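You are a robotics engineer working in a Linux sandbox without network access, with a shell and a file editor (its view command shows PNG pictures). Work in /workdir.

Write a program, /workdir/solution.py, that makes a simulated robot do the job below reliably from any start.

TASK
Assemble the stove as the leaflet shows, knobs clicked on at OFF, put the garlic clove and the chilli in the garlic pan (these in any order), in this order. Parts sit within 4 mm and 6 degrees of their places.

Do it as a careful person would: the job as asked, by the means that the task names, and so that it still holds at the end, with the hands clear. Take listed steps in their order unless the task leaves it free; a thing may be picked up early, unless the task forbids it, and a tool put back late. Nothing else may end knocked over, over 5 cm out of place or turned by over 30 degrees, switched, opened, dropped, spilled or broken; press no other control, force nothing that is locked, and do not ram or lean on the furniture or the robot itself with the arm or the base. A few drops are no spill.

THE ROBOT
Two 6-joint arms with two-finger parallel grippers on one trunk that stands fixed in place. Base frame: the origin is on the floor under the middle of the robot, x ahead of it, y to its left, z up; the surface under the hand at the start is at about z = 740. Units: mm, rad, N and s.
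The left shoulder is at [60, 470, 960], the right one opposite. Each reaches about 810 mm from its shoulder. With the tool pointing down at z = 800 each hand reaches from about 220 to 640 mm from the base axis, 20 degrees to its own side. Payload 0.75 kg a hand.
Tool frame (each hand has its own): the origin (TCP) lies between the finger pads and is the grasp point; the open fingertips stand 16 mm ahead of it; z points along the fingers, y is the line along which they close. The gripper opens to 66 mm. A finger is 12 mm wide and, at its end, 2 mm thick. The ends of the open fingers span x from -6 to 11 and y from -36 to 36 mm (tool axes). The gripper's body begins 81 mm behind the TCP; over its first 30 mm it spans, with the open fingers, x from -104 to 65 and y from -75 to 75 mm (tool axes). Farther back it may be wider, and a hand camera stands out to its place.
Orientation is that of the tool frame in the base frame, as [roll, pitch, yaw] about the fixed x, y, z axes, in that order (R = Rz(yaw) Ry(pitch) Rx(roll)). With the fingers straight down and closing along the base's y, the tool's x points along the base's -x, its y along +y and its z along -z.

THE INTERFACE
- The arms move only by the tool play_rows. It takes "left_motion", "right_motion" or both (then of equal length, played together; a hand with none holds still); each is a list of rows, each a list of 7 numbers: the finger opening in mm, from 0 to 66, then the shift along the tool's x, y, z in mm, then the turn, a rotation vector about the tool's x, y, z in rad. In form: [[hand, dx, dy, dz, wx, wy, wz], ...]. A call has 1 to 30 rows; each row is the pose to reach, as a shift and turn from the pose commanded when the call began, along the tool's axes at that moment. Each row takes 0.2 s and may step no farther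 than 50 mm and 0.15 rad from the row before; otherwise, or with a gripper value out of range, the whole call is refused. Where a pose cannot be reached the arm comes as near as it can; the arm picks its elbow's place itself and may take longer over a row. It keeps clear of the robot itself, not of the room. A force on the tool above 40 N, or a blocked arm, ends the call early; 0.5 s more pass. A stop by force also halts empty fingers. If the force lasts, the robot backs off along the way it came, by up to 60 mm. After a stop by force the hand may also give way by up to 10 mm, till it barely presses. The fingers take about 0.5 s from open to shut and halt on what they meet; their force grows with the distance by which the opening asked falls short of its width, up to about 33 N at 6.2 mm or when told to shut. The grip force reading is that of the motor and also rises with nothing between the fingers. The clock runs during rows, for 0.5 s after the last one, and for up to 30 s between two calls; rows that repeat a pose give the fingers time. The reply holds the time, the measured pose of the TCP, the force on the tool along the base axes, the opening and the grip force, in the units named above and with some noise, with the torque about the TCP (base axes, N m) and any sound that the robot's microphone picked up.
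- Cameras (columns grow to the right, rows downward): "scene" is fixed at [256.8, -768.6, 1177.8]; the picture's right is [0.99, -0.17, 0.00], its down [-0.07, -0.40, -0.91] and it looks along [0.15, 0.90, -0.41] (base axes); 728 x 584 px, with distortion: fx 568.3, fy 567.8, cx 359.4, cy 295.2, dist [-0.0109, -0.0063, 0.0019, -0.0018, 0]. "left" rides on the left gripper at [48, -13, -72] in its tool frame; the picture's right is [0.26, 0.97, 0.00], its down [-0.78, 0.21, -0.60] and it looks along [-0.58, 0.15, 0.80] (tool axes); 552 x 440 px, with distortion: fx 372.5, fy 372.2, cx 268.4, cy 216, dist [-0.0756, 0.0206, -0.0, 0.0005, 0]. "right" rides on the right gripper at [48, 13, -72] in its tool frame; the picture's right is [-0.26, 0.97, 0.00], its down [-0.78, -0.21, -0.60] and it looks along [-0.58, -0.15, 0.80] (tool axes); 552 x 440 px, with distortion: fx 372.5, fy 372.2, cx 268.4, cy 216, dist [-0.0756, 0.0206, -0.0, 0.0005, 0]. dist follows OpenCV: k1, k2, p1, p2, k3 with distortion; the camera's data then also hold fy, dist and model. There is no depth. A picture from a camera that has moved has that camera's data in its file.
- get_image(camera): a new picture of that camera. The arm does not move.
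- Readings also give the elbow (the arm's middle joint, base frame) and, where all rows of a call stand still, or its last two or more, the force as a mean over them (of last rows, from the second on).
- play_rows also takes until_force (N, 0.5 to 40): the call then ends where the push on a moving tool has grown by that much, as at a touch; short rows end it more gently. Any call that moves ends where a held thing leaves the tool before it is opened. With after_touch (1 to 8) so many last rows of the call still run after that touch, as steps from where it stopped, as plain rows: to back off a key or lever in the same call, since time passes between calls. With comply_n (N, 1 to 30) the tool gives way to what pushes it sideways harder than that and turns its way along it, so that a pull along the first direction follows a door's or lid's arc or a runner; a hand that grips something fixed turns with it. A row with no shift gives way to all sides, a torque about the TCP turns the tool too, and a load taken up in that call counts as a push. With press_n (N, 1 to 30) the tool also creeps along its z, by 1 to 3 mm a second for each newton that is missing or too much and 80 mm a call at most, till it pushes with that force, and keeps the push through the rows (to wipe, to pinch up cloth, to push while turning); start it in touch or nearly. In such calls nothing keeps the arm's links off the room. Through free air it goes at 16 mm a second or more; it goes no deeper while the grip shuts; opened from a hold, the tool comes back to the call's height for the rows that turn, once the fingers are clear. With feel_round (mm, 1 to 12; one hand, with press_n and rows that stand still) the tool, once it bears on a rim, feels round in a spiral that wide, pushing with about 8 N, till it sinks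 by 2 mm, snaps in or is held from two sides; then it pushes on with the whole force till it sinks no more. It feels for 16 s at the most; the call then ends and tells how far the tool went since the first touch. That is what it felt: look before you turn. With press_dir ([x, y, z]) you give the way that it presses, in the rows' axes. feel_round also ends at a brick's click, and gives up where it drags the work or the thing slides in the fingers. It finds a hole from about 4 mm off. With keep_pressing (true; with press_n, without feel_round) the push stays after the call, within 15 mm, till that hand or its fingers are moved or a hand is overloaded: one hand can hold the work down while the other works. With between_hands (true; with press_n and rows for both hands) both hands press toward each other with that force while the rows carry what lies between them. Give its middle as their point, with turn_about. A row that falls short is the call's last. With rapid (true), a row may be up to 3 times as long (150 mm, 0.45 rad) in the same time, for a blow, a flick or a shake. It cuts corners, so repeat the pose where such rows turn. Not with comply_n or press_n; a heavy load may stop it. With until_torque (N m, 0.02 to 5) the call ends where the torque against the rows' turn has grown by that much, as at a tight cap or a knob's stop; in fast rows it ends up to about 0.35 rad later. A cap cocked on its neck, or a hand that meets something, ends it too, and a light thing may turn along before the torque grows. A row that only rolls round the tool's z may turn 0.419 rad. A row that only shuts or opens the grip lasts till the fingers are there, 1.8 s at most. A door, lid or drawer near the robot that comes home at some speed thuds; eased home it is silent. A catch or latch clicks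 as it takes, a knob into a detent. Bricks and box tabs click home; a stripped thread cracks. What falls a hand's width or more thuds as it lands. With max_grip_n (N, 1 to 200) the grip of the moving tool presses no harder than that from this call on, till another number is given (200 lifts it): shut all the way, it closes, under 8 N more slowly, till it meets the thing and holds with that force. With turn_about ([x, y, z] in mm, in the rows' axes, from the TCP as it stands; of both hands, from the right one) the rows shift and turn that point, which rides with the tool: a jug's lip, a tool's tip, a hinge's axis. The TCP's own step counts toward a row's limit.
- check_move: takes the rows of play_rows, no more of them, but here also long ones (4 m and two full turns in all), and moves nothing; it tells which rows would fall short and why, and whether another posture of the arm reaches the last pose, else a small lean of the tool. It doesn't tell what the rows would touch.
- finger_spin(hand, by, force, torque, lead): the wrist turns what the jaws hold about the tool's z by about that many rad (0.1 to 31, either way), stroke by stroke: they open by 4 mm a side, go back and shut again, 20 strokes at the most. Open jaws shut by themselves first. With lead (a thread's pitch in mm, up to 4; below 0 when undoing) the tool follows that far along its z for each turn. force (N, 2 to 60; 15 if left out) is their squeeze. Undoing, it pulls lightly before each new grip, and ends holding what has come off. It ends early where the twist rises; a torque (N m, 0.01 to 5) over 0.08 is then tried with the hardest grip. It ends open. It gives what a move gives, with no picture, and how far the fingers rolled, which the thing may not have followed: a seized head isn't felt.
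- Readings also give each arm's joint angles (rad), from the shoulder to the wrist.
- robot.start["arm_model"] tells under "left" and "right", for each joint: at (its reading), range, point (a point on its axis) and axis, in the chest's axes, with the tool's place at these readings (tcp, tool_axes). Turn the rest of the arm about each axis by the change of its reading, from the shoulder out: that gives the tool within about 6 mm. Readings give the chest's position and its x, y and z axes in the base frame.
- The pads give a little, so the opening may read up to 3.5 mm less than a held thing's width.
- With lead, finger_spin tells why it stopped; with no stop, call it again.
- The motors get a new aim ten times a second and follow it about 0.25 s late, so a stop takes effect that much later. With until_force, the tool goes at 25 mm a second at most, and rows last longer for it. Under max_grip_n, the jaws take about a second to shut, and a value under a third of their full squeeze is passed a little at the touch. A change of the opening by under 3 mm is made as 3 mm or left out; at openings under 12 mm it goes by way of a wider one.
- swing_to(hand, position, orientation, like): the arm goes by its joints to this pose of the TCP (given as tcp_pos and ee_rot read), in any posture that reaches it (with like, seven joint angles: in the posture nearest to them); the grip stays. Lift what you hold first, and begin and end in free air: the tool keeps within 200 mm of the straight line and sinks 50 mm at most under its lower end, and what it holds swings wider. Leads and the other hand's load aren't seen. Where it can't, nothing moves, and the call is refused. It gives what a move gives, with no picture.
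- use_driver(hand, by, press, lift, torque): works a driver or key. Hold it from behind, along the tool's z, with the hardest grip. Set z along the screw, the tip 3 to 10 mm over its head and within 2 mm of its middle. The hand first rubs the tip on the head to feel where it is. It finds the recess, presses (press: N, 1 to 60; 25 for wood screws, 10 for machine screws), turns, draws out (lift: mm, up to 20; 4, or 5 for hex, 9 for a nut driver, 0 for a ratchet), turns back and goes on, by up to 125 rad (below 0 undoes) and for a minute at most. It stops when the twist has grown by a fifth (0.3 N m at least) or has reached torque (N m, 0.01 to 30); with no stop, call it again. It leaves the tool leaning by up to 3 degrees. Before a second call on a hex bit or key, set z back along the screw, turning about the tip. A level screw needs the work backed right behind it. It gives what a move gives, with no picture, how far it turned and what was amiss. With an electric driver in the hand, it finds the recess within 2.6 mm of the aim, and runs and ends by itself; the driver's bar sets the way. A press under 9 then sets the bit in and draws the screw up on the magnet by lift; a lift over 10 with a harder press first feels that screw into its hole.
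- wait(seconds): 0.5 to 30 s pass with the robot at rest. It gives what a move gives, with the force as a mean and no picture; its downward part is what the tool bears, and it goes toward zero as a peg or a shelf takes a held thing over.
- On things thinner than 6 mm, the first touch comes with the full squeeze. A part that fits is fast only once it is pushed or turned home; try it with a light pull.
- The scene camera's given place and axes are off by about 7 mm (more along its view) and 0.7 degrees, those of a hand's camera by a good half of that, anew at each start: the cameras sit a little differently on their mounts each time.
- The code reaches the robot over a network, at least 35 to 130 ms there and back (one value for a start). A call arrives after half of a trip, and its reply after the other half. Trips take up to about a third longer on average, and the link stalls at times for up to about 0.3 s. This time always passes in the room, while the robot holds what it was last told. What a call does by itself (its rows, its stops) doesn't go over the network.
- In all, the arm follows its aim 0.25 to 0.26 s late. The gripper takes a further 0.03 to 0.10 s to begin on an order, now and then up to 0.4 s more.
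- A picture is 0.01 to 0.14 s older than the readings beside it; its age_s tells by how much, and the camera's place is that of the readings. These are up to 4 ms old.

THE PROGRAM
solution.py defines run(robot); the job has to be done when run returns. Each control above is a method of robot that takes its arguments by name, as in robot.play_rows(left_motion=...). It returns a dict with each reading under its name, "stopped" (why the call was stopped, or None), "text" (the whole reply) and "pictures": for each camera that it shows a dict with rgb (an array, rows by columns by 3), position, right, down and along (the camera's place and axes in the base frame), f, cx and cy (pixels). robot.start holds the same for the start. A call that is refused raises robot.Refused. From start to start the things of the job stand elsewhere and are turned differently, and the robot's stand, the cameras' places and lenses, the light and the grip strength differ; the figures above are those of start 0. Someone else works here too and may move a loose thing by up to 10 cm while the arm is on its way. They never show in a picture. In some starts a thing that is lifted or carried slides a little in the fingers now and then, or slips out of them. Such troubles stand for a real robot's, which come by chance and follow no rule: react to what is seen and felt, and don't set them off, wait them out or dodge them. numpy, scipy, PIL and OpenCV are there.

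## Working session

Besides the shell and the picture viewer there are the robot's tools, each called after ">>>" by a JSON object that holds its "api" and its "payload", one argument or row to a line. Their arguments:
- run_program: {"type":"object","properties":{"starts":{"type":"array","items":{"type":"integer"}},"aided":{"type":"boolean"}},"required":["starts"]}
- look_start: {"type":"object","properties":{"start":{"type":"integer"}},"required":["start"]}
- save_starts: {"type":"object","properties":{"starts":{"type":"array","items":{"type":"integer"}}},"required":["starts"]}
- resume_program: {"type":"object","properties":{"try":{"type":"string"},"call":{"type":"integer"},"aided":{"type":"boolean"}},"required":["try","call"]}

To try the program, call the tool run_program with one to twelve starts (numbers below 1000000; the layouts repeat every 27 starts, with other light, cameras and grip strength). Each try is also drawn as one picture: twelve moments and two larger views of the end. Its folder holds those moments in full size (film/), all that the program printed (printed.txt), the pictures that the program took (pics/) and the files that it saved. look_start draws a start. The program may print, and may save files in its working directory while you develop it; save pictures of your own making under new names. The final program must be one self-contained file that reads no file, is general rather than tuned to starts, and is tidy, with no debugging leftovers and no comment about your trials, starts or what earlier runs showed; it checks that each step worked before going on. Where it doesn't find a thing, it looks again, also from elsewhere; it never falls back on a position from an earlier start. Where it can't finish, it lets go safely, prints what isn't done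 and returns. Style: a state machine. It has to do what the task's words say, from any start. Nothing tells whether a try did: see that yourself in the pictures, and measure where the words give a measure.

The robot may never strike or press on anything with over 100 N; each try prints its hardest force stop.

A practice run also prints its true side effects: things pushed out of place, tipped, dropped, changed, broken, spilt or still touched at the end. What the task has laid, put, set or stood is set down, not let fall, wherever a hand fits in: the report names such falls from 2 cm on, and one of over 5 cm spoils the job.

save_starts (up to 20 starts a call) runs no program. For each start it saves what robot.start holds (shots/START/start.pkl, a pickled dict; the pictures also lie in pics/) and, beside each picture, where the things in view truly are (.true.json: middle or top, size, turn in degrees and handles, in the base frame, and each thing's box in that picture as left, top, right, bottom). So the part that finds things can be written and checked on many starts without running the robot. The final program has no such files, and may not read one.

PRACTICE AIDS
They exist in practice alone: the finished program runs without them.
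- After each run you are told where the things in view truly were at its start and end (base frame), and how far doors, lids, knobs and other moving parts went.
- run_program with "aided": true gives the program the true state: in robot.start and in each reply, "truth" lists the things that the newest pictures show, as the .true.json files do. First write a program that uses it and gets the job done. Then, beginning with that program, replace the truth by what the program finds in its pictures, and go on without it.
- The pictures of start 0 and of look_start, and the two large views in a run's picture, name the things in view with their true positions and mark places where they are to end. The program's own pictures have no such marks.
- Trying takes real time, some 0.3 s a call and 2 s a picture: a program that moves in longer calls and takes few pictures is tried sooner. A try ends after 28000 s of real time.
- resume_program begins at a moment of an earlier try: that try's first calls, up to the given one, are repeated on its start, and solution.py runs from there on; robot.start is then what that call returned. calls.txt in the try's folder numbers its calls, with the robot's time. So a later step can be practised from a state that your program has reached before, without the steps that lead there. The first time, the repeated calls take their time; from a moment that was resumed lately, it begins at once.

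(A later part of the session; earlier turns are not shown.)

```bash
cd /workdir; cat src/e_parts.py src/f_scene.py
```

```text
# ---------------------------------------------------------------- the kinds of parts

class Solid:
    """An upright block with rounded corners in its owner's frame, or a ring round a hollow that flares upward."""

    def __init__(self, top, radius=0.0, half=(0, 0), at=(0, 0), yaw=0.0, hollow=-np.inf, flare=0.0):
        self.top, self.radius, self.half, self.hollow, self.flare = top, radius, np.array(half), hollow, flare
        self.pose = turn(z=yaw) @ shift(*at)

    def distance(self, points):
        local = (points - self.pose[:3, 3]) @ self.pose[:3, :3]
        plan, heights = local[:, :2], local[:, 2]
        beyond = np.abs(plan) - self.half
        aside = np.linalg.norm(np.maximum(beyond, 0), axis=1) + np.minimum(beyond.max(1), 0) - self.radius
        within = (self.hollow + self.flare * heights - np.linalg.norm(plan, axis=1)) / np.hypot(1, self.flare)
        return np.max([aside, within, heights - self.top, -heights], 0)

    def corners(self):
        ways = apply(turn(z=np.pi / 16), circle(1, 0))
        plan = ways * self.radius + np.sign(ways) * np.r_[self.half, 0]
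        if self.half.any():
            plan = path(plan, step=25, closed=True).points
        return apply(self.pose, np.r_[plan, plan + [0, 0, self.top]])


def pinch(point, past, tilt=0.0, slope=0.0):
    """Tool pose that pinches across y at a point, with the fingertips that far past it.

    The fingers lean by tilt about the line of closing, and that line rises toward -y by slope.
    """
    return shift(*point) @ turn(x=-slope) @ turn(y=tilt) @ DOWN @ shift(-PADS_X, 0, past - TIPS_Z)


def pinches(point, lowest, ways, tilts):
    """Level pinches round a point whose fingertips reach down to the height lowest."""
    return [upright(*point, way) @ pinch((0, 0, 0), (point[2] - lowest - 5 * abs(np.sin(tilt))) / np.cos(tilt), tilt)
            for way in ways for tilt in tilts]


def rim_pinches(radius, height, past, slope, bearings, tilts):
    """Pinches on a sloping wall, with the hand either way round."""
    return [turn(z=bearing - np.pi / 2) @ pinch((0, radius, height), past, tilt, slope)
            @ shift(PADS_X) @ turn(z=flip) @ shift(-PADS_X)
            for bearing in bearings for tilt in tilts for flip in (0, np.pi)]


def slope_of(grasp):
    return np.arcsin(abs(grasp[2, 1]))


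ROUND = np.arange(24) * np.pi / 12
BOTH_WAYS = (0, np.pi)
TILTS = (0, -0.15, 0.15, -0.3, 0.3, -0.45, -0.58, -0.7, -0.82)


class Kind:
    """What a sort of part looks like, the room that it takes and how it is held.

    A mark is the part of its edges that tells the heading of an otherwise round thing; slack is by how many
    mm its outline may differ from the model, and hue bounds the ratios of red to green and to blue on it.
    A thing that is held by its rim droops till the rim has about the slope hang, and lands on its far edge
    first, whose radius and height are its heel. An open-work thing has bars that fingers can reach between.
    """

    def __init__(self, name, edges, solids, grasps, width, gape, period=0.0, mark=None, slack=0.4, hue=None,
                 contrast=0.03, force=200.0, levels=(TRAY_Z, TOP_Z), hang=None, heel=None, rim=None, guesses=4, bars=None):
        self.name, self.body, self.mark, self.solids, self.grasps = name, edges, mark, solids, grasps
        self.width, self.gape, self.period, self.slack, self.hue, self.force = width, gape, period, slack, hue, force
        self.contrast, self.levels, self.hang, self.edges = contrast, levels, hang, edges + mark if mark else edges
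        self.heel, self.rim, self.bars = heel, rim, bars or solids
        self.corners = np.concatenate([solid.corners() for solid in solids])
        self.radius = np.linalg.norm(self.corners[:, :2], axis=1).max()
        self.height = self.corners[:, 2].max()
        self.focus = (self.corners.min(0) + self.corners.max(0)) / 2
        self.cell = float(np.clip(np.linalg.norm(edges.points[:, :2], axis=1).max() / 18, 1.3, 3.0))
        self.pattern = self.edges[::max(1, len(self.edges.points) // 90) | 1]
        self.stances = headings(np.arange(0, period, min(0.2, 2.2 * self.cell / self.radius)) if period else [0.0])
        self.guises, self.guesses, self.sway, self.odds, self.waist = [self], guesses, 0.01, 0.0, None

    def may_lie(self, tilts, spins=(0.0,), **changes):
        """Adds the guise of such a thing after a fall, leaning by one of the tilts after a spin about its own axis.

        A guise with a waist has to be stood up again: it is pinched at that height, and falls onto its foot
        when it is let go leaning by less than its tipping.
        """
        guise = copy.copy(self)
        guise.stances, guise.guesses, guise.sway, guise.odds = [], 12, 0.12, -0.08
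        vars(guise).update(changes)
        for tilt, spin in itertools.product(tilts, spins):
            pose = turn(x=tilt) @ turn(z=spin) @ shift(z=-self.height / 2)
            pose[2, 3] -= apply(pose, guise.corners)[:, 2].min()
            count = max(21, 2.2 * self.radius / self.cell) if self.period else 1 + 21 * np.sin(tilt)
            guise.stances += [yaw @ pose for yaw in headings(np.linspace(0, 2 * np.pi, round(count), endpoint=False))]
        self.guises.append(guise)

    def may_topple(self, figure, tilts, spins=(0.0,), **changes):
        self.may_lie(tilts, spins, **dict(
            dict(edges=figure, pattern=figure, body=figure, mark=None, corners=np.concatenate(figure.pieces),
                 cell=1.6, guesses=120, slack=0.7, force=15.0), **changes))

    def reaches(self, view, pose, miss):
        """How many pixels to seek for the edges, round by round, if the pose may be that many mm off."""
        scale = view.lens[0, 0] / np.linalg.norm(view.pose[:3, 3] - pose[:3, 3])
        last = max(2.0, self.slack * scale / 0.6)
        return np.geomspace(max(miss * scale, 2 * last), last, 4)

    def refine(self, views, pose, spread):
        spread = np.array(spread) * [1, 1, 1, 1, 1, 1 if self.period else 1e-3]
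        return fit(views, self.edges, pose, spread, self.reaches(views[0], pose, 1.5 * spread[0]))

    def merit(self, view, match, share=0.77):
        """From 0 to 1: how sure it is that the match shows such a thing, of which that share should be in view."""
        seen, found = match.shares(slice(len(self.body.points)), self.contrast)
        points = apply(match.pose, self.body.points)
        if self.hue and view.off_hue(view.project(points), self.hue).sum() >= 0.55 * view.shows(points).sum():
            return 0.0
        return found * min(1.0, 0.5 + 0.5 * seen / share) * (seen > 0.3 * share)

    def marked(self, match):
        """From 0 to 1: how sure the heading of the match is."""
        seen, found = match.shares(slice(len(self.body.points), None), 0.08)
        return found * min(1.0, 2 * seen) if self.mark else 1.0

    def candidates(self, view, centre, radius):
        """Things of this kind that seem to stand about centre, the best first."""
        things, spread = [], (3 if self.waist else 4,) * 2 + (1.3 + 20 * self.sway, self.sway, self.sway, 0.15)
        for pose in view.search(self.pattern, centre, radius, self.stances, self.cell, self.guesses, 0.5, self.hue):
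            match = self.refine([view], pose, spread)
            if self.mark and self.period and self.merit(view, match) > 0.4:
                foot = match.pose[:3, 3]
                turned = [self.refine([view], upright(*foot, heading(guess)), (2, 2, 1, self.sway, self.sway, 0.15))
                          for guess in view.search(self.mark, foot, self.cell, self.stances, self.cell, 3, 0.4)]
                match = max(turned + [match], key=lambda each: self.marked(each) + self.merit(view, each))
            things.append(Thing(self, match.pose, self.merit(view, match), self.marked(match) > 0.55))
        return sorted(things, key=Thing.rank, reverse=True)

    def confirm(self, pose, view, views):
        """The thing that one of the views shows at this pose, as all of them place it."""
        ray, spread = unit(pose[:3, 3] - view.pose[:3, 3]), (2, 2, 2, self.sway, self.sway, 0.1)
        pose = max((self.refine(views, moved(pose, depth * ray), spread) for depth in np.arange(-24, 25, 8)),
                   key=lambda match: match.found).pose
        matches = [self.refine([each], pose, (1, 1, 1, 0.02, 0.02, 0.02)) for each in views]
        merits = sorted(self.merit(each, match, 0.55) for each, match in zip(views, matches))
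        plausible = min(abs(lean(stance) - lean(pose)) for stance in self.stances) < 0.3
        return Thing(self, pose, plausible * np.mean(merits[1:] + merits), np.median(list(map(self.marked, matches))) > 0.55)

    def near(self, view, frame, pose, spread, tries=120):
        """The thing that the view shows about this pose, which may be off by the spread along the frame's axes."""
        edges = self.edges.seen_from(apply(inverse(pose), view.pose[:3, 3])).at(inverse(frame) @ pose)
        reaches = self.reaches(view, pose, 3.5)
        starts = np.random.default_rng(0).normal(size=(tries, 6)) * np.linspace(0, 3, tries)[:, None] ** 0.5
        expected = fit([view], self.edges, pose, [1e-3] * 6, reaches[-1:])
        share = np.clip(0.8 * expected.shares(slice(len(self.body.points)), FAINT)[0], 0.1, 0.4)
        unmarked = expected.shares(slice(len(self.body.points), None), FAINT)[0] < 0.3
        best, most = None, -np.inf
        for count, start in enumerate(starts):
            match = fit([view], edges, frame, spread, reaches, start * spread)
            strain = np.linalg.norm(to_vector(inverse(frame) @ match.pose) / spread)
            match.pose = match.pose @ inverse(frame) @ pose
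            thing = Thing(self, match.pose, self.merit(view, match, share), unmarked or self.marked(match) > 0.5)
            if thing.rank() - 0.02 * strain > most:
                best, most = thing, thing.rank() - 0.02 * strain
            if best.headed and best.merit > 0.92 - 0.002 * count:
                break
        return best


class Thing:
    """A part that has been seen: how sure that is, whether its heading is known and which step it serves."""

    def __init__(self, kind, pose, merit=1.0, headed=True):
        self.kind, self.pose, self.merit, self.headed = kind, pose, merit, headed
        self.step = None

    def rank(self):
        return self.merit + 0.2 * self.headed + self.kind.odds

    def middle(self):
        return apply(self.pose, (0, 0, self.kind.height / 2))

    def bottom(self):
        return apply(self.pose, self.kind.corners)[:, 2].min()

    def distance(self, points, closely=False):
        local = apply(inverse(self.pose), points)
        return np.min([solid.distance(local) for solid in (self.kind.bars if closely else self.kind.solids)], axis=0)

    def hulls(self):
        return [apply(self.pose, solid.corners()) for solid in self.kind.solids]

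    def clashes(self, other):
        """Whether the two claim the same place."""
        here, there = self.pose[:3, 3], other.pose[:3, 3]
        middles = np.array([here + [0, 0, 9], there + [0, 0, 9]])
        return abs(here[2] - there[2]) < 10 and min(np.linalg.norm(here - there) - 18, other.distance(middles)[0],
                                                    self.distance(middles)[1]) < 0


def lathed(*profile):
    """Corners of a round body with these (radius, height) pairs."""
    return np.concatenate([circle(radius, z, 28) for radius, z in profile])


def head(name, crown, spigot, bore):
    edges = (ring(bore, 43.5, DARK, count=20) + ring(spigot - 1.4, 43.5, count=36) + ring(crown, 36.6)
             + ring(spigot, 37, outward=1, up=0, count=36) + ring(crown, 25.5, outward=1, up=-0.2))
    kind = Kind(name, edges, [Solid(43.5, crown)], pinches((0, 0, 31), 23, ROUND, TILTS), 2 * crown,
                min(OPEN, 2 * crown + 14), force=8.0)
    figure = Figure([lathed((17, 0), (17, 17.5)), lathed((17, 17.5), (crown, 26.2), (crown, 36.8)),
                     lathed((spigot, 36.8), (spigot, 42), (spigot - 1.4, 43.5))], ANY,
                    ring(bore + 0.5, 43.5, count=16), ring(spigot - 1.4, 43.5, count=20),
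                    ring(17, 0, up=-1, count=20), ring(bore + 1.9, 0, up=-1, count=16))
    kind.may_topple(figure, np.linspace(0.3, np.pi, 11), waist=31, tipping=0.4, hue=((0.9, 1.0), (1.4, 2.0)))
    return kind


def cap(name, radius, shoulder_z, foot_z, *top):
    edges = joined([ring(radius, shoulder_z, WARM, -1, 0.35, 60), ring(radius - 0.1, foot_z, WARM, 1, -0.05, 60), *top])
    kind = Kind(name, edges, [Solid(11, radius)], pinches((0, 0, 4), 1, ROUND, TILTS), 2 * radius,
                min(OPEN, 2 * radius + 14), slack=0.6, hue=((1.0, 1.3), (2.0, 30)), contrast=0.08, force=6.0)
    disc, recess = [lathed((radius, 0), (radius, 8), (radius - 3, 10.5))], ring(radius - 6, 0, up=-1, count=36)
    figure = Figure(disc, WARM)
    kind.may_topple(figure, (0.4, 0.7, 1.0), waist=4.5, tipping=1.15, guesses=20, odds=-0.15)
    kind.may_topple(Figure(disc, WARM, recess), (2.2, 2.5, 2.8, np.pi), waist=4.5, tipping=1.15, guesses=20,
                    body=figure, mark=recess, odds=0.12)
    return kind


def food(name, outline, half_length, hue, contrast):
    kind = Kind(name, rounded(outline, 9, WARM), [Solid(18, 10, (half_length - 10, 0))],
                pinches((-4, 0, 9), 2.5, BOTH_WAYS, TILTS), 19, 36, 2 * np.pi, slack=2.0, hue=hue, contrast=contrast,
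                force=5.0, levels=(TRAY_Z, TOP_Z, GRATE_Z + 3), guesses=20)
    mirrored = rounded(np.array(outline)[::-1] * [1, -1, 1], 9, WARM)
    kind.may_lie([0.0], edges=mirrored, pattern=mirrored, body=mirrored, guesses=20, sway=0.01, odds=0.0)
    return kind


def support_edges():
    arms = []
    for k in range(8):
        inner, outer = (51, 126) if k % 2 else (34.4, 90)
        lines = [path([(inner, 1.8), (inner, -1.8)], 33.6, DARK, face=(1, 0, 0.3))]
        for side in (1, -1):
            lines += [path([(inner + 1, 1.8 * side), (outer - 8, 1.8 * side)], 33.6, side, 5.5, (0, -side, 0.3)),
                      path([(inner + 1, 1.8 * side), (outer - 14, 1.8 * side)], 24.1, side, 5.5, (0, side, 0))]
            if k % 2 == 0:
                lines.append(rod((88.3, 8 * side, 3), (88.3, 80 * side, 3), 2.7, DARK, 8))
        arms.append(joined(lines).at(turn(z=k * np.pi / 4)))
    return joined(arms)


def handle_edges():
    core = np.array([(97, 4.1, 41), (125, 5.3, 47.2), (160, 6.5, 53), (205, 5.8, 60)])
    sides = path(core[::-1], step=6) + path(core * [1, -1, 1], step=6)
    return Edges(sides.points, sides.directions, COLD, girths=-3.1)


SPOON_SIDE = np.array([(-109.6, 2.5, 3), (-105.2, 6.6, 4), (20, 6.7, 4), (31.5, 7.7, 4), (41.3, 11.9, 3),
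                       (53.7, 17.2, 3), (68, 20.9, 3), (82.4, 21.7, 3), (95, 19.4, 3), (105.1, 12.3, 3),
                       (110.3, 4, 3)])

HANDLE_SIDE = np.array([125.0, 8.4, 43.0])

BOWL = Kind("drip bowl", ring(75.8, 25.5, count=72) + ring(32.7, 2.5, count=48)
            + ring(50.7, 2.5, outward=-0.7, up=0.7, count=48) + ring(76, 17.5, outward=1, up=-0.1, count=48),
            [Solid(27, 76, hollow=48, flare=1.0)], rim_pinches(71.8, 21.0, 10, 0.77, ROUND, (0, -0.3, 0.3)), 8, 18,
            hang=1.17, heel=(76, 17.5), rim=(76, 0, 25))
LARGE_HEAD, SMALL_HEAD = head("large burner head", 28, 21.3, 8.1), head("small burner head", 22, 15.5, 6.6)
LARGE_CAP = cap("large burner cap", 28.6, 9.4, 0)
SMALL_CAP = cap("small burner cap", 22.8, 7.6, -1.2, ring(13, 9.7, count=20))
SUPPORT = Kind("pan support", support_edges(), [Solid(34, half=(91, 91))],
               [turn(z=way) @ grasp for way in ROUND[::6] for grasp in pinches((43, 0, 29), 20, BOTH_WAYS, TILTS)],
               4, 28, np.pi / 2, bars=[Solid(6, 3, (0, 88), (88, 0), way) for way in ROUND[::6]]
               + [Solid(34, 3, (29 + 9 * (k % 2), 0), (62 + 26 * (k % 2), 0), way) for k, way in enumerate(ROUND[::3])])
KNOB = Kind("stove knob", rounded_ring(19.2, 2.3, 4.7, DARK, 60)[np.abs(circle(1, 0, 60)[:, 1]) > 0.4],
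            [Solid(8, 19), Solid(25, 2, (15, 4))], pinches((0, 0, 17), 9, BOTH_WAYS, TILTS), 11, 30, 2 * np.pi,
            path(rectangle(7, 1.55), 25, LIGHT, 2.0, closed=True).at(shift(9)), slack=0.7, contrast=0.06,
            force=10.0)
SPOON = Kind("stirring spoon", rounded(np.r_[SPOON_SIDE * [1, -1, 1], SPOON_SIDE[::-1]], 6, WARM, 5),
             [Solid(11, 7.5, (102, 0)), Solid(11, 22, (8, 0), (80, 0))],
             [grasp for x in (8, -25, -55, -80) for grasp in pinches((x, 0, 5), 1, BOTH_WAYS, TILTS)], 14, 28, 2 * np.pi,
             slack=0.9, hue=((1.1, 1.5), (2.2, 8)), contrast=0.1, force=18.0, levels=(TRAY_Z + 8, GRATE_Z))
PAN = Kind("garlic pan", ring(85.9, 35.3, count=72) + ring(80.8, 35, count=60),
           [Solid(38, 87, hollow=66), Solid(61, 10, (62, 0), (145, 0))],
           [grasp for slope in (0.5, 0.35) for grasp in rim_pinches(
               78.5, 25, 12, slope, np.radians(np.arange(20, 341, 8)), np.linspace(-0.625, 0.625, 11))], 5, 26, 2 * np.pi,
           handle_edges(), slack=0.8, levels=(TABLE_Z, GRATE_Z), hang=0.6, heel=(65, 0), rim=(86, 0, 30))
GARLIC = food("garlic clove", [(-18, 4, 3), (-14.4, -4.3, 5), (-8.2, -8.9, 8), (-1, -10.5, 8), (7.2, -7.4, 6), (13.3, -1.2, 3),
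                               (17.8, 6.3, 1), (8.1, 7.8, 4), (-2, 9.4, 7), (-12, 10, 6)], 18, ((0.9, 1.0), (1.45, 2.6)), 0.04)
CHILLI = food("chilli", [(-28.1, 2.8, 5), (-25.1, -3.1, 7), (-19.1, -7.2, 8), (-7.9, -9, 8), (3.9, -8, 7), (17.1, -3.7, 4),
                         (29.7, 4.6, 1), (15, 5.6, 3.5), (-2, 6.6, 7), (-21.2, 9.7, 8), (-26, 8, 6)], 30, ((2.0, 2.0), (30, 30)), 0.25)

BOWL.may_lie((0.15, 0.35, 0.55), guesses=25)
SUPPORT.may_lie((0.2, 0.4), (0, np.pi / 4))
SPOON.may_lie([0.25], (-np.pi / 2, np.pi / 2))
PAN.may_lie([0.0])
KNOB.may_topple(Figure([lathed((19.5, 0), (17.7, 8)), box_points((-17.3, 17.3), (-5.5, 5.5), (8, 25))], DARK),
                (0.5, 1.0, 1.5, 1.85, 2.25, 2.7, np.pi), (0, np.pi / 2), waist=5, tipping=0.8, width=38, gape=54)


# ---------------------------------------------------------------- what stands where, and ways round it

HAND_BODY = np.r_[box_points((-30, 0, 33), np.linspace(-78, 78, 9), (-76, -105)),
                  box_points((47, 68), (-28, 0, 28), (-70, -97)),
                  box_points((-112, -85, -55), (-30, 0, 30), (-95, -140)),
                  box_points((-35, 35), (-35, 35), (-140, -180, -220))]
FINGER_BODY = np.array([(-2, 1, 14), (8, 1, 14), (3, 3, 14), (-8, 2, 0), (12, 2, 0), (3, 10, 0), (-15, 3, -20),
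                        (16, 3, -20), (3, 19, -20), (-24, 4, -42), (28, 4, -42), (-20, 27, -42), (26, 27, -42)], float)


class Scene:
    """The things seen so far, in the stove's frame."""

    BODY = Solid(TOP_Z - 2, half=(HALF_DEPTH, HALF_WIDTH))
    SPINDLE = Solid(TOP_Z + 11, 3, at=(SPINDLE_X, SIDE_Y))
    PEDESTAL = Solid(868, half=(185, 900))
    LEAFLET_X, LEAFLET_LEAN = 400.0, 0.25

    def __init__(self):
        self.things, self.vacated = [], []
        self.to_base = np.eye(4)

    def add(self, new):
        """Takes a thing in unless a surer one holds its place."""
        rivals = [thing for thing in self.things if thing.clashes(new)]
        if all(thing.step is None and thing.rank() < new.rank() for thing in rivals):
            self.things = [thing for thing in self.things if thing not in rivals] + [new]

    def admits(self, new):
        """Whether the thing could be resting there, and isn't a known one of about its size."""
        alike = (thing for thing in self.things if 0.6 < thing.kind.radius / new.kind.radius < 1.7)
        return (TABLE_Z - 8 < new.bottom() < self.floor(new.middle()) + 35
                and all(np.linalg.norm(thing.middle() - new.middle()) > 17 for thing in alike))

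    def clearings(self, thing):
        """Level spots with room for the thing: the nearest that parts were taken from, and the stove's panel."""
        def clear(spots):
            return [spot for spot in spots if self.distance(circle(thing.kind.radius, 14) + spot, thing).min() > 8]

        return clear(sorted(self.vacated, key=lambda spot: np.linalg.norm(spot - thing.middle())))[:3] + clear([PANEL])

    def floor(self, point):
        """The height of the table, the stove or the parts on it at this spot."""
        fitted = copy.copy(self)
        fitted.things = [thing for thing in self.things if thing.step and thing.step.done]
        column = np.array([(point[0], point[1], z) for z in np.arange(TABLE_Z, TABLE_Z + 160, 2.0)])
        return column[fitted.distance(column) <= 0, 2].max()

    def distance(self, points, but=None, closely=False):
        """How far each point is from the table, the stove and all known things but one."""
        folded = np.c_[points[:, 0], np.abs(points[:, 1]), points[:, 2]]
        in_well = np.linalg.norm(folded[:, :2] - [BURNER_X, SIDE_Y], axis=1) < 64
        distances = [points[:, 2] - TABLE_Z - 1, self.BODY.distance(points) + 24 * in_well,
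                     self.SPINDLE.distance(folded), self.PEDESTAL.distance(apply(self.to_base, points)),
                     self.LEAFLET_X + self.LEAFLET_LEAN * (points[:, 2] - TABLE_Z) - points[:, 0]]
        low, high = points.min(0) - 40, points.max(0) + 40
        for thing in self.things:
            middle, size = thing.pose[:3, 3], thing.kind.radius + thing.kind.height
            if thing is not but and np.all(middle + size > low) and np.all(middle - size < high):
                distances.append(thing.distance(points, closely))
        return np.min(distances, axis=0)

    def room(self, tools, points, but=None, closely=False):
        """The least room round these points of the tool frame at any of these poses."""
        return self.distance(np.concatenate([apply(tool, points) for tool in tools]), but, closely).min()


def fingers(opening):
    return np.concatenate(finger_pair(FINGER_BODY, opening))


def hand(opening):
    return np.r_[HAND_BODY, fingers(opening)]


def aimed(arm, target, distance, swing, pitch, row=-0.2):
    """Tool pose that shows the target from that far off, at that height in the picture."""
    toward = np.asarray(target) - arm.shoulder
    tool = turn(z=np.arctan2(toward[1], toward[0]) + swing) @ turn(y=-pitch) @ DOWN
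    return moved(tool, target - apply(tool @ arm.calibration.mount, distance * unit(np.array([0, row, 1]))))


def viewpoint(arm, scene, target, distance, swing=0.0, pitch=-0.35, exposed=False):
    """The free and reachable pose for a look at the target that comes nearest to this swing and pitch.

    If the target is to be exposed, nothing known may stand in the line of sight.
    """
    choices = itertools.product((0, -0.4, 0.4, -0.8, 0.8), np.arange(-0.6, 0.95, 0.1), (1, 1.2, 1.45, 1.75, 0.85))
    for more, tilt, scale in sorted(choices, key=lambda c: abs(c[0]) + 1.5 * abs(c[1] - pitch) + 2 * abs(c[2] - 1)):
        pose = aimed(arm, target, distance * scale, swing + more, tilt)
        if arm.reaches(pose) and pose[2, 3] > TABLE_Z + 85 and scene.room([pose], hand(OPEN)) > 30:
            sight = np.linspace(target, (pose @ arm.calibration.mount)[:3, 3], 30)
            room = scene.distance(sight, closely=True)
            if not exposed or room[4:].min() > min(room[0], 14) - 2:
                return pose
    return None


def route(arm, scene, goal, load, clearance):
    """Poses that lead to the goal: up as far as need be, across, with a load straight if that can be, and down."""
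    start, points, pace = arm.pose, hand(max(arm.width, arm.opening)), 0.6 if load else 1.0
    if load:
        points = np.r_[points, apply(inverse(start) @ load.pose, load.kind.corners)]
    best, most = None, -np.inf
    for height in min(start[2, 3], goal[2, 3]) + np.arange(0, 260, 12):
        ends = [moved(pose, (0, 0, max(0.0, height - pose[2, 3]))) for pose in (start, goal)]
        first, last = arm.joints_near(ends[0], arm.joints), arm.joints_near(ends[1], arm.joints_for(goal))
        count = int(np.max(np.abs(last - first) / [0.07, 0.08, 0.1, 0.12, 0.12, 0.13]) / pace) + 2
        across = [arm.drift @ arm.calibration.tool(joints) for joints in np.linspace(first, last, count)]
        if load:
            line = np.linspace(across[0][:3, 3], across[-1][:3, 3], count)
            straight = [moved(pose, point - pose[:3, 3]) for pose, point in zip(across, line)]
            across = straight if all(map(arm.reaches, straight)) else across
        room = scene.room(across, points, load)
        if room > most:
            best, most = across, room
        if room >= clearance:
            break
    return arm.line(start, best[0], 22 * pace)[:-1] + best + arm.line(best[-1], goal, 20 * pace)
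```

```bash
cd /workdir; cat src/g_setup.py src/h_plan.py
```

```text
# ---------------------------------------------------------------- finding the stove and calibrating the arms on it

def match_fingers(pictures, side):
    """The camera's pose in the tool frame, from the outline of the open fingers in several pictures."""
    brightest = dict(pictures[0], rgb=np.max([picture["rgb"] for picture in pictures], axis=0))
    return View(brightest, MOUNTS[side]).locate(finger_edges(OPEN), (3.5, 2.5, 4, 0.004, 0.004, 0.004), (35, 25, 16, 8, 4, 2))


def locate_roughly(view, stove):
    """Locates the camera in the stove's frame, given a rough pose of the stove."""
    view = copy.copy(view)
    view.pose = inverse(stove) @ view.pose
    return view.locate(STOVE, (20, 20, 15, 0.08, 0.08, 0.08), (30, 20, 12, 6, 3, 2))


def evidence(match):
    return match.seen * (match.found - 0.5)


def find_stove(views):
    """The stove's pose that the views agree on best, or None."""
    best, least = None, 0.2
    for view in views:
        eye, along = view.pose[:3, 3], view.pose[:3, 2]
        middle = eye + along * (TOP_Z - eye[2]) / along[2]
        for stove in view.search(STOVE[::2], (middle[0], middle[1], 0), 330, headings(np.arange(-4, 5) / 10), 7, 6, 0.15):
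            total = sum(max(0, evidence(locate_roughly(other, stove))) for other in views)
            if total > least:
                best, least = stove, total
    return best


def sight_stove(view, trusted):
    """Locates the camera by the bare stove, or gives None; unless its pose is trusted, the stove is sought."""
    if trusted:
        match = view.locate(STOVE, (5, 5, 5, 0.02, 0.02, 0.02), (12, 6, 3, 2))
    else:
        stoves = [np.eye(4)] + view.search(STOVE[::2], (0, 0, 0), 70, headings((-0.08, 0, 0.08)), 6, 3, 0.1)
        match = max((locate_roughly(view, stove) for stove in stoves), key=evidence)
    return match if match.seen > 0.1 and match.found > 0.7 else None


def calibrate(arm, shots):
    """Fits the arm's calibration to (picture, joints) pairs; tells how many of them show the stove."""
    arm.calibration.finger_match = match_fingers([picture for picture, _ in shots], arm.side)
    for trusted in (False, True):
        matches = [(joints, sight_stove(arm.view(picture, joints), trusted)) for picture, joints in shots]
        sightings = [(joints, match) for joints, match in matches if match]
        arm.calibration.solve(sightings)
    return len(sightings)


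CALIBRATION_VIEWS = {
    "left": [((35, -130), 260, 0.7, -0.2), ((-60, -130), 230, -0.5, -0.5), ((20, -130), 230, 0.0, 0.35),
             ((0, 0), 300, -1.2, -0.1), ((35, 130), 250, 1.2, -0.3), ((35, 130), 250, -0.3, 0.4),
             ((-40, 130), 280, 0.0, -0.6), ((0, 100), 280, 2.0, -0.2), ((0, -100), 280, 2.6, 0.2),
             ((0, -100), 280, -2.6, -0.1)],
    "right": [((-40, -170), 330, 0.0, 0.1), ((-100, -190), 230, 0.5, 0.3), ((20, -170), 300, -0.6, 0.4),
              ((-90, -200), 220, -0.3, 0.6), ((0, -160), 350, 0.9, 0.2), ((-120, -220), 260, 0.0, -0.2),
              ((35, -150), 300, 0.2, 0.75), ((-50, -160), 280, 2.6, 0.2), ((-50, -160), 280, 2.0, -0.2),
              ((-50, -160), 280, -2.6, -0.1)]}


# ---------------------------------------------------------------- the leaflet's steps, and who carries what

class Place:
    """Where a part is set down. It engages from the height entry on; it is let go at the height gap, or in touch.

    The overlap is how far a finger then lies under it.
    """

    def __init__(self, pose, entry=0.0, gap=None, overlap=0.0, clicks=False, tolerance=2.8, angle=0.075):
        self.pose, self.entry, self.gap, self.overlap, self.clicks = pose, entry, gap, overlap, clicks
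        self.tolerance, self.angle, self.exact = tolerance, angle, tolerance < 5

    def equals(self, kind):
        """All poses of such a part that count as this one."""
        period = kind.period or ROUND[1]
        return [self.pose @ turn(z=yaw) for yaw in np.arange(0, 2 * np.pi - 0.01, period)]

    def misfit(self, thing):
        """How far the thing is off, as a share of what is allowed."""
        twist = wrap(heading(thing.pose) - heading(self.pose), thing.kind.period) if thing.kind.period else 0.0
        offset = thing.pose[:3, 3] - self.pose[:3, 3]
        return max(np.hypot(*offset[:2]) / self.tolerance, abs(offset[2]) / (3.2 if self.exact else self.tolerance),
                   np.hypot(twist, lean(thing.pose)) / self.angle)


class Step:
    """One part to be brought to one of its places, if need be by way of a depot that both arms reach."""

    def __init__(self, name, kind, places, depots=()):
        self.name, self.kind, self.places, self.depots = name, kind, places, depots
        self.thing, self.tries, self.nudges, self.picks = None, 0, 0, []
        self.done = self.confirmed = self.clicked = self.reviewed = False

    def covers(self, other):
        here, there = self.places[0].pose[:3, 3], other.places[0].pose[:3, 3]
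        return np.hypot(*(here - there)[:2]) < 5 and self.kind.radius > other.kind.radius

    def misfit(self, thing):
        return min(place.misfit(thing) for place in self.places)


def loose(x, y, z, yaws=(0.0,), gap=None):
    return [Place(upright(x, y, z, yaw), gap=gap, tolerance=14.0, angle=np.inf) for yaw in yaws]


def leaflet():
    """The steps in their order."""
    def burner(side, z, yaw=0.0):
        return upright(BURNER_X, side * SIDE_Y, z, yaw)

    sides = {LARGE: "large", SMALL: "small"}
    panel = loose(*PANEL)
    steps = [Step(f"drip bowl in the {name} well", BOWL, [Place(burner(side, BOWL_Z), 26, 13.5, 12, tolerance=3.3)],
                  loose(-42, -202, FRAME_Z)) for side, name in sides.items()]
    steps += [Step(f"{kind.name} on its jet", kind, [Place(burner(side, HEAD_Z), TOP_Z - HEAD_Z)], panel)
              for side, kind in ((LARGE, LARGE_HEAD), (SMALL, SMALL_HEAD))]
    steps += [Step(f"{kind.name} on its head", kind, [Place(burner(side, CAP_Z), 7)], panel)
              for side, kind in ((LARGE, LARGE_CAP), (SMALL, SMALL_CAP))]
    steps += [Step(f"pan support over the {name} burner", SUPPORT, [Place(burner(side, TOP_Z), 6, tolerance=3.3)])
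              for side, name in sides.items()]
    steps += [Step(f"knob on the {name} burner's spindle", KNOB,
                   [Place(upright(SPINDLE_X, side * SIDE_Y, TOP_Z + 1), 10, clicks=True, tolerance=4.0)],
                   loose(-102, -200, TOP_Z, ROUND)) for side, name in sides.items()]
    steps.append(Step("spoon in its rest", SPOON, [Place(upright(0, 0, TOP_Z + 1), 7)],
                      loose(-30, -178, GRATE_Z, [1.3])))
    steps.append(Step("pan on the small burner", PAN, [Place(burner(SMALL, GRATE_Z, np.radians(-125)), 30, 0.5)],
                      loose(BURNER_X, -SIDE_Y, GRATE_Z, ROUND)))
    steps += [Step(f"{kind.name} in the pan", kind,
                   [Place(burner(SMALL, GRATE_Z + 3, yaw) @ shift(0, aside), gap=1.0, tolerance=30.0, angle=np.inf)
                    for yaw in ROUND for aside in (-22, 22)], loose(-120, -185, TOP_Z, ROUND, gap=1.0))
              for kind in (GARLIC, CHILLI)]
    return steps


BACK, PUSH_GAPE = 45.0, 34.0
AWKWARD = 2.2


class Move:
    """An arm, its grasp in the thing's frame, and the place and pose that it brings the thing to."""

    def __init__(self, cost, arm, grasp, place, goal):
        self.cost, self.arm, self.grasp, self.place, self.goal = cost, arm, grasp, place, goal
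        self.pivot = apply(grasp, (0, 0, 5))
        self.across = unit(self.pivot * [-1, -1, 0])

    def droop(self, held):
        """By how much a thing that is held so has sunk on the side away from the pinch."""
        return np.arcsin((self.grasp @ held)[:3, 2] @ self.across)

    def drooping(self, held, droop):
        """The held pose after the thing has rocked on the pads to this droop."""
        return held @ rocked(self.pivot, self.across, droop - self.droop(held))


def effort(arm, scene, thing, pose, tool):
    """How awkward this tool pose is, with the thing at that pose; infinite if the arm can't take it."""
    tools = [tool, tool @ shift(z=-BACK)]
    postures = np.array([arm.joints_for(each) for each in (tool, tools[-1], moved(tool, (0, 0, 60)))])
    if not all(within_limits(joints) for joints in postures) or np.ptp(postures[:, 5]) > 2:
        return np.inf
    there = Thing(thing.kind, pose)
    body = min(scene.room(tools, HAND_BODY, thing), there.distance(apply(tool, HAND_BODY)).min())
    graze = -scene.room([tool @ shift(z=-back) for back in (0, 7, 14, 25, BACK)], fingers(thing.kind.gape), thing, True)
    if body < 7 or graze > 5:
        return np.inf
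    margin = np.minimum(postures - JOINT_LOW, JOINT_HIGH - postures).min()
    return (lean(tool @ DOWN) + 0.06 / (margin + 0.06) + 0.08 * np.abs(postures[0, [3, 5]]).sum() + 8 / body
            + (graze > 0) * (2 + graze))


def drawback(arm, kind, grasp):
    """What speaks against a grasp wherever it is used: a long lever, much droop or a poor view of the thing."""
    if kind.hang:
        return 3 * max(0, 0.5 - slope_of(grasp)) + 0.04 * max(0, 84 - (grasp @ arm.calibration.mount)[2, 3])
    return 0.01 * np.linalg.norm(grasp[:2, 3]) * (kind is SPOON)


def repetition(arm, tool, tried):
    """What speaks against a tool pose that is like those (arm, pose) pairs that have been tried before."""
    return 0.4 * sum(other is arm and np.abs(tool - pose)[:3, :3].max() < 0.25 for other, pose in tried)


def best_move(arm, scene, thing, start, places, tried=()):
    """The least awkward way for this arm to bring the thing from start to one of the places, or None."""
    picks = sorted((effort(arm, scene, thing, start, start @ grasp) + drawback(arm, thing.kind, grasp)
                    + repetition(arm, start @ grasp, tried), k) for k, grasp in enumerate(thing.kind.grasps))
    goals = [(place, goal) for place in places for goal in place.equals(thing.kind)
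             if scene.room([goal], thing.kind.corners + [0, 0, 4], thing) > 0 or len(places) == 1]
    best = None
    for rank, (cost, k) in enumerate(picks):
        if cost == np.inf or best and (cost > best.cost - 0.2 or rank * len(goals) > 250):
            break
        grasp = thing.kind.grasps[k]
        posture, slant = arm.joints_for(start @ grasp), max(0, lean(grasp @ DOWN) - 0.2) * (not thing.kind.hang)
        for place, goal in goals:
            last = moved(goal, (0, 0, place.gap or 0))
            total = (cost + effort(arm, scene, thing, last, last @ grasp)
                     + 0.12 * np.abs(arm.joints_for(goal @ grasp) - posture)[3:].sum() + 3 * slant * place.exact)
            if total < (best.cost if best else np.inf):
                best = Move(total, arm, grasp, place, goal)
    return best


def righting(arm, scene, thing, spots, tried):
    """The move by which this arm best turns a toppled thing toward upright and sets it on a spot, or None."""
    kind, options, best = thing.kind, [], None
    for tilt in np.arange(-np.pi, np.pi, 0.1):
        picks = []
        for way in ROUND:
            tool = thing.pose @ upright(0, 0, kind.waist, way) @ pinch((0, 0, 0), 8, tilt)
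            short = max(0, thing.bottom() + 0.5 - apply(tool, fingers(kind.gape))[:, 2].min()) / max(-tool[2, 2], 1e-3)
            if short < 8 and tool[2, 2] < -0.55:
                tool = tool @ shift(z=-short)
                picks.append((effort(arm, scene, thing, thing.pose, tool) + repetition(arm, tool, tried)
                              + 2 * slope_of(tool) + 0.05 * short, inverse(thing.pose) @ tool))
        if not picks:
            continue
        cost, grasp = min(picks, key=lambda pick: pick[0])
        for slant in np.arange(-1.4, 1.45, 0.1):
            pose = turn(y=slant) @ DOWN @ inverse(grasp)
            pose[:3, 3] -= np.r_[apply(pose, (0, 0, kind.waist))[:2], apply(pose, kind.corners)[:, 2].min()]
            options.append((cost + 2.5 * lean(pose) + 3 * (lean(pose) > kind.tipping), abs(slant), grasp, pose))
    for cost, slant, grasp, pose in sorted(options, key=lambda option: option[0] + option[1]):
        if cost + slant + 0.3 >= (best.cost if best else np.inf):
            break
        for spot, yaw in itertools.product(spots, ROUND[::2]):
            goal = upright(*spot, yaw) @ pose
            may_roll_off = spot[2] == TOP_Z and lean(pose) > kind.tipping
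            total = cost + effort(arm, scene, thing, goal, goal @ grasp) + may_roll_off
            if total < (best.cost if best else np.inf):
                best = Move(total, arm, grasp, Place(goal, tolerance=np.inf), goal)
    return best


def best_push(arm, scene, thing, goal):
    """The first and the last tool pose and the direction of a push toward the goal, on the rim or the handle; or None."""
    twist = wrap(heading(thing.pose) - heading(goal)) * (thing.kind is PAN)
    bearing = np.arctan2(*apply(inverse(goal), thing.pose[:3, 3])[1::-1])
    touches = [(apply(turn(z=way), thing.kind.rim), way) for way in bearing + np.array([0, -0.4, 0.4])
               if thing.kind is not PAN or abs(wrap(way)) > 0.3]
    if abs(twist) > 0.055:
        touches = [(HANDLE_SIDE * [1, np.sign(twist), 1], np.sign(twist) * np.pi / 2)] * (abs(twist) < 0.4)
    unturned = thing.pose if thing.kind is PAN else thing.pose @ turn(z=heading(goal) - heading(thing.pose))
    for spot, way in touches:
        outward, pushes = turn(z=way)[:3, 0], []
        for grasp in pinches(spot - outward * PUSH_GAPE / 2, spot[2] - 4, (way - np.pi / 2, way + np.pi / 2), TILTS):
            start = moved(goal @ grasp, apply(unturned, spot + 4 * outward) - apply(goal, spot))
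            pushes.append((effort(arm, scene, thing, thing.pose, start), start, goal @ grasp))
        cost, start, end = min(pushes, key=lambda push: push[0])
        if cost < np.inf:
            return start, end, -goal[:3, :3] @ outward
    return None


def plan(arms, scene, step, thing):
    """The next move for the step: straight to its place, or to a depot from which the left arm goes on."""
    if thing.kind.waist:
        spots = scene.clearings(thing)
        moves = [righting(arm, scene, thing, spots, step.picks) for arm in arms]
        return min(filter(None, moves), key=lambda move: move.cost, default=None)
    moves = [best_move(arm, scene, thing, thing.pose, step.places, step.picks) for arm in arms]
    if not any(move and move.cost < AWKWARD for move in moves):
        for depot in (depot for depot in step.depots if depot.misfit(thing) > 1 or not any(moves)):
            onward = best_move(arms[0], scene, thing, depot.pose, step.places)
            for arm in arms if onward else ():
                move = best_move(arm, scene, thing, thing.pose, [depot], step.picks)
                if move:
                    move.cost = max(move.cost, onward.cost) + 0.8
                    moves.append(move)
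    return min(filter(None, moves), key=lambda move: move.cost, default=None)
```

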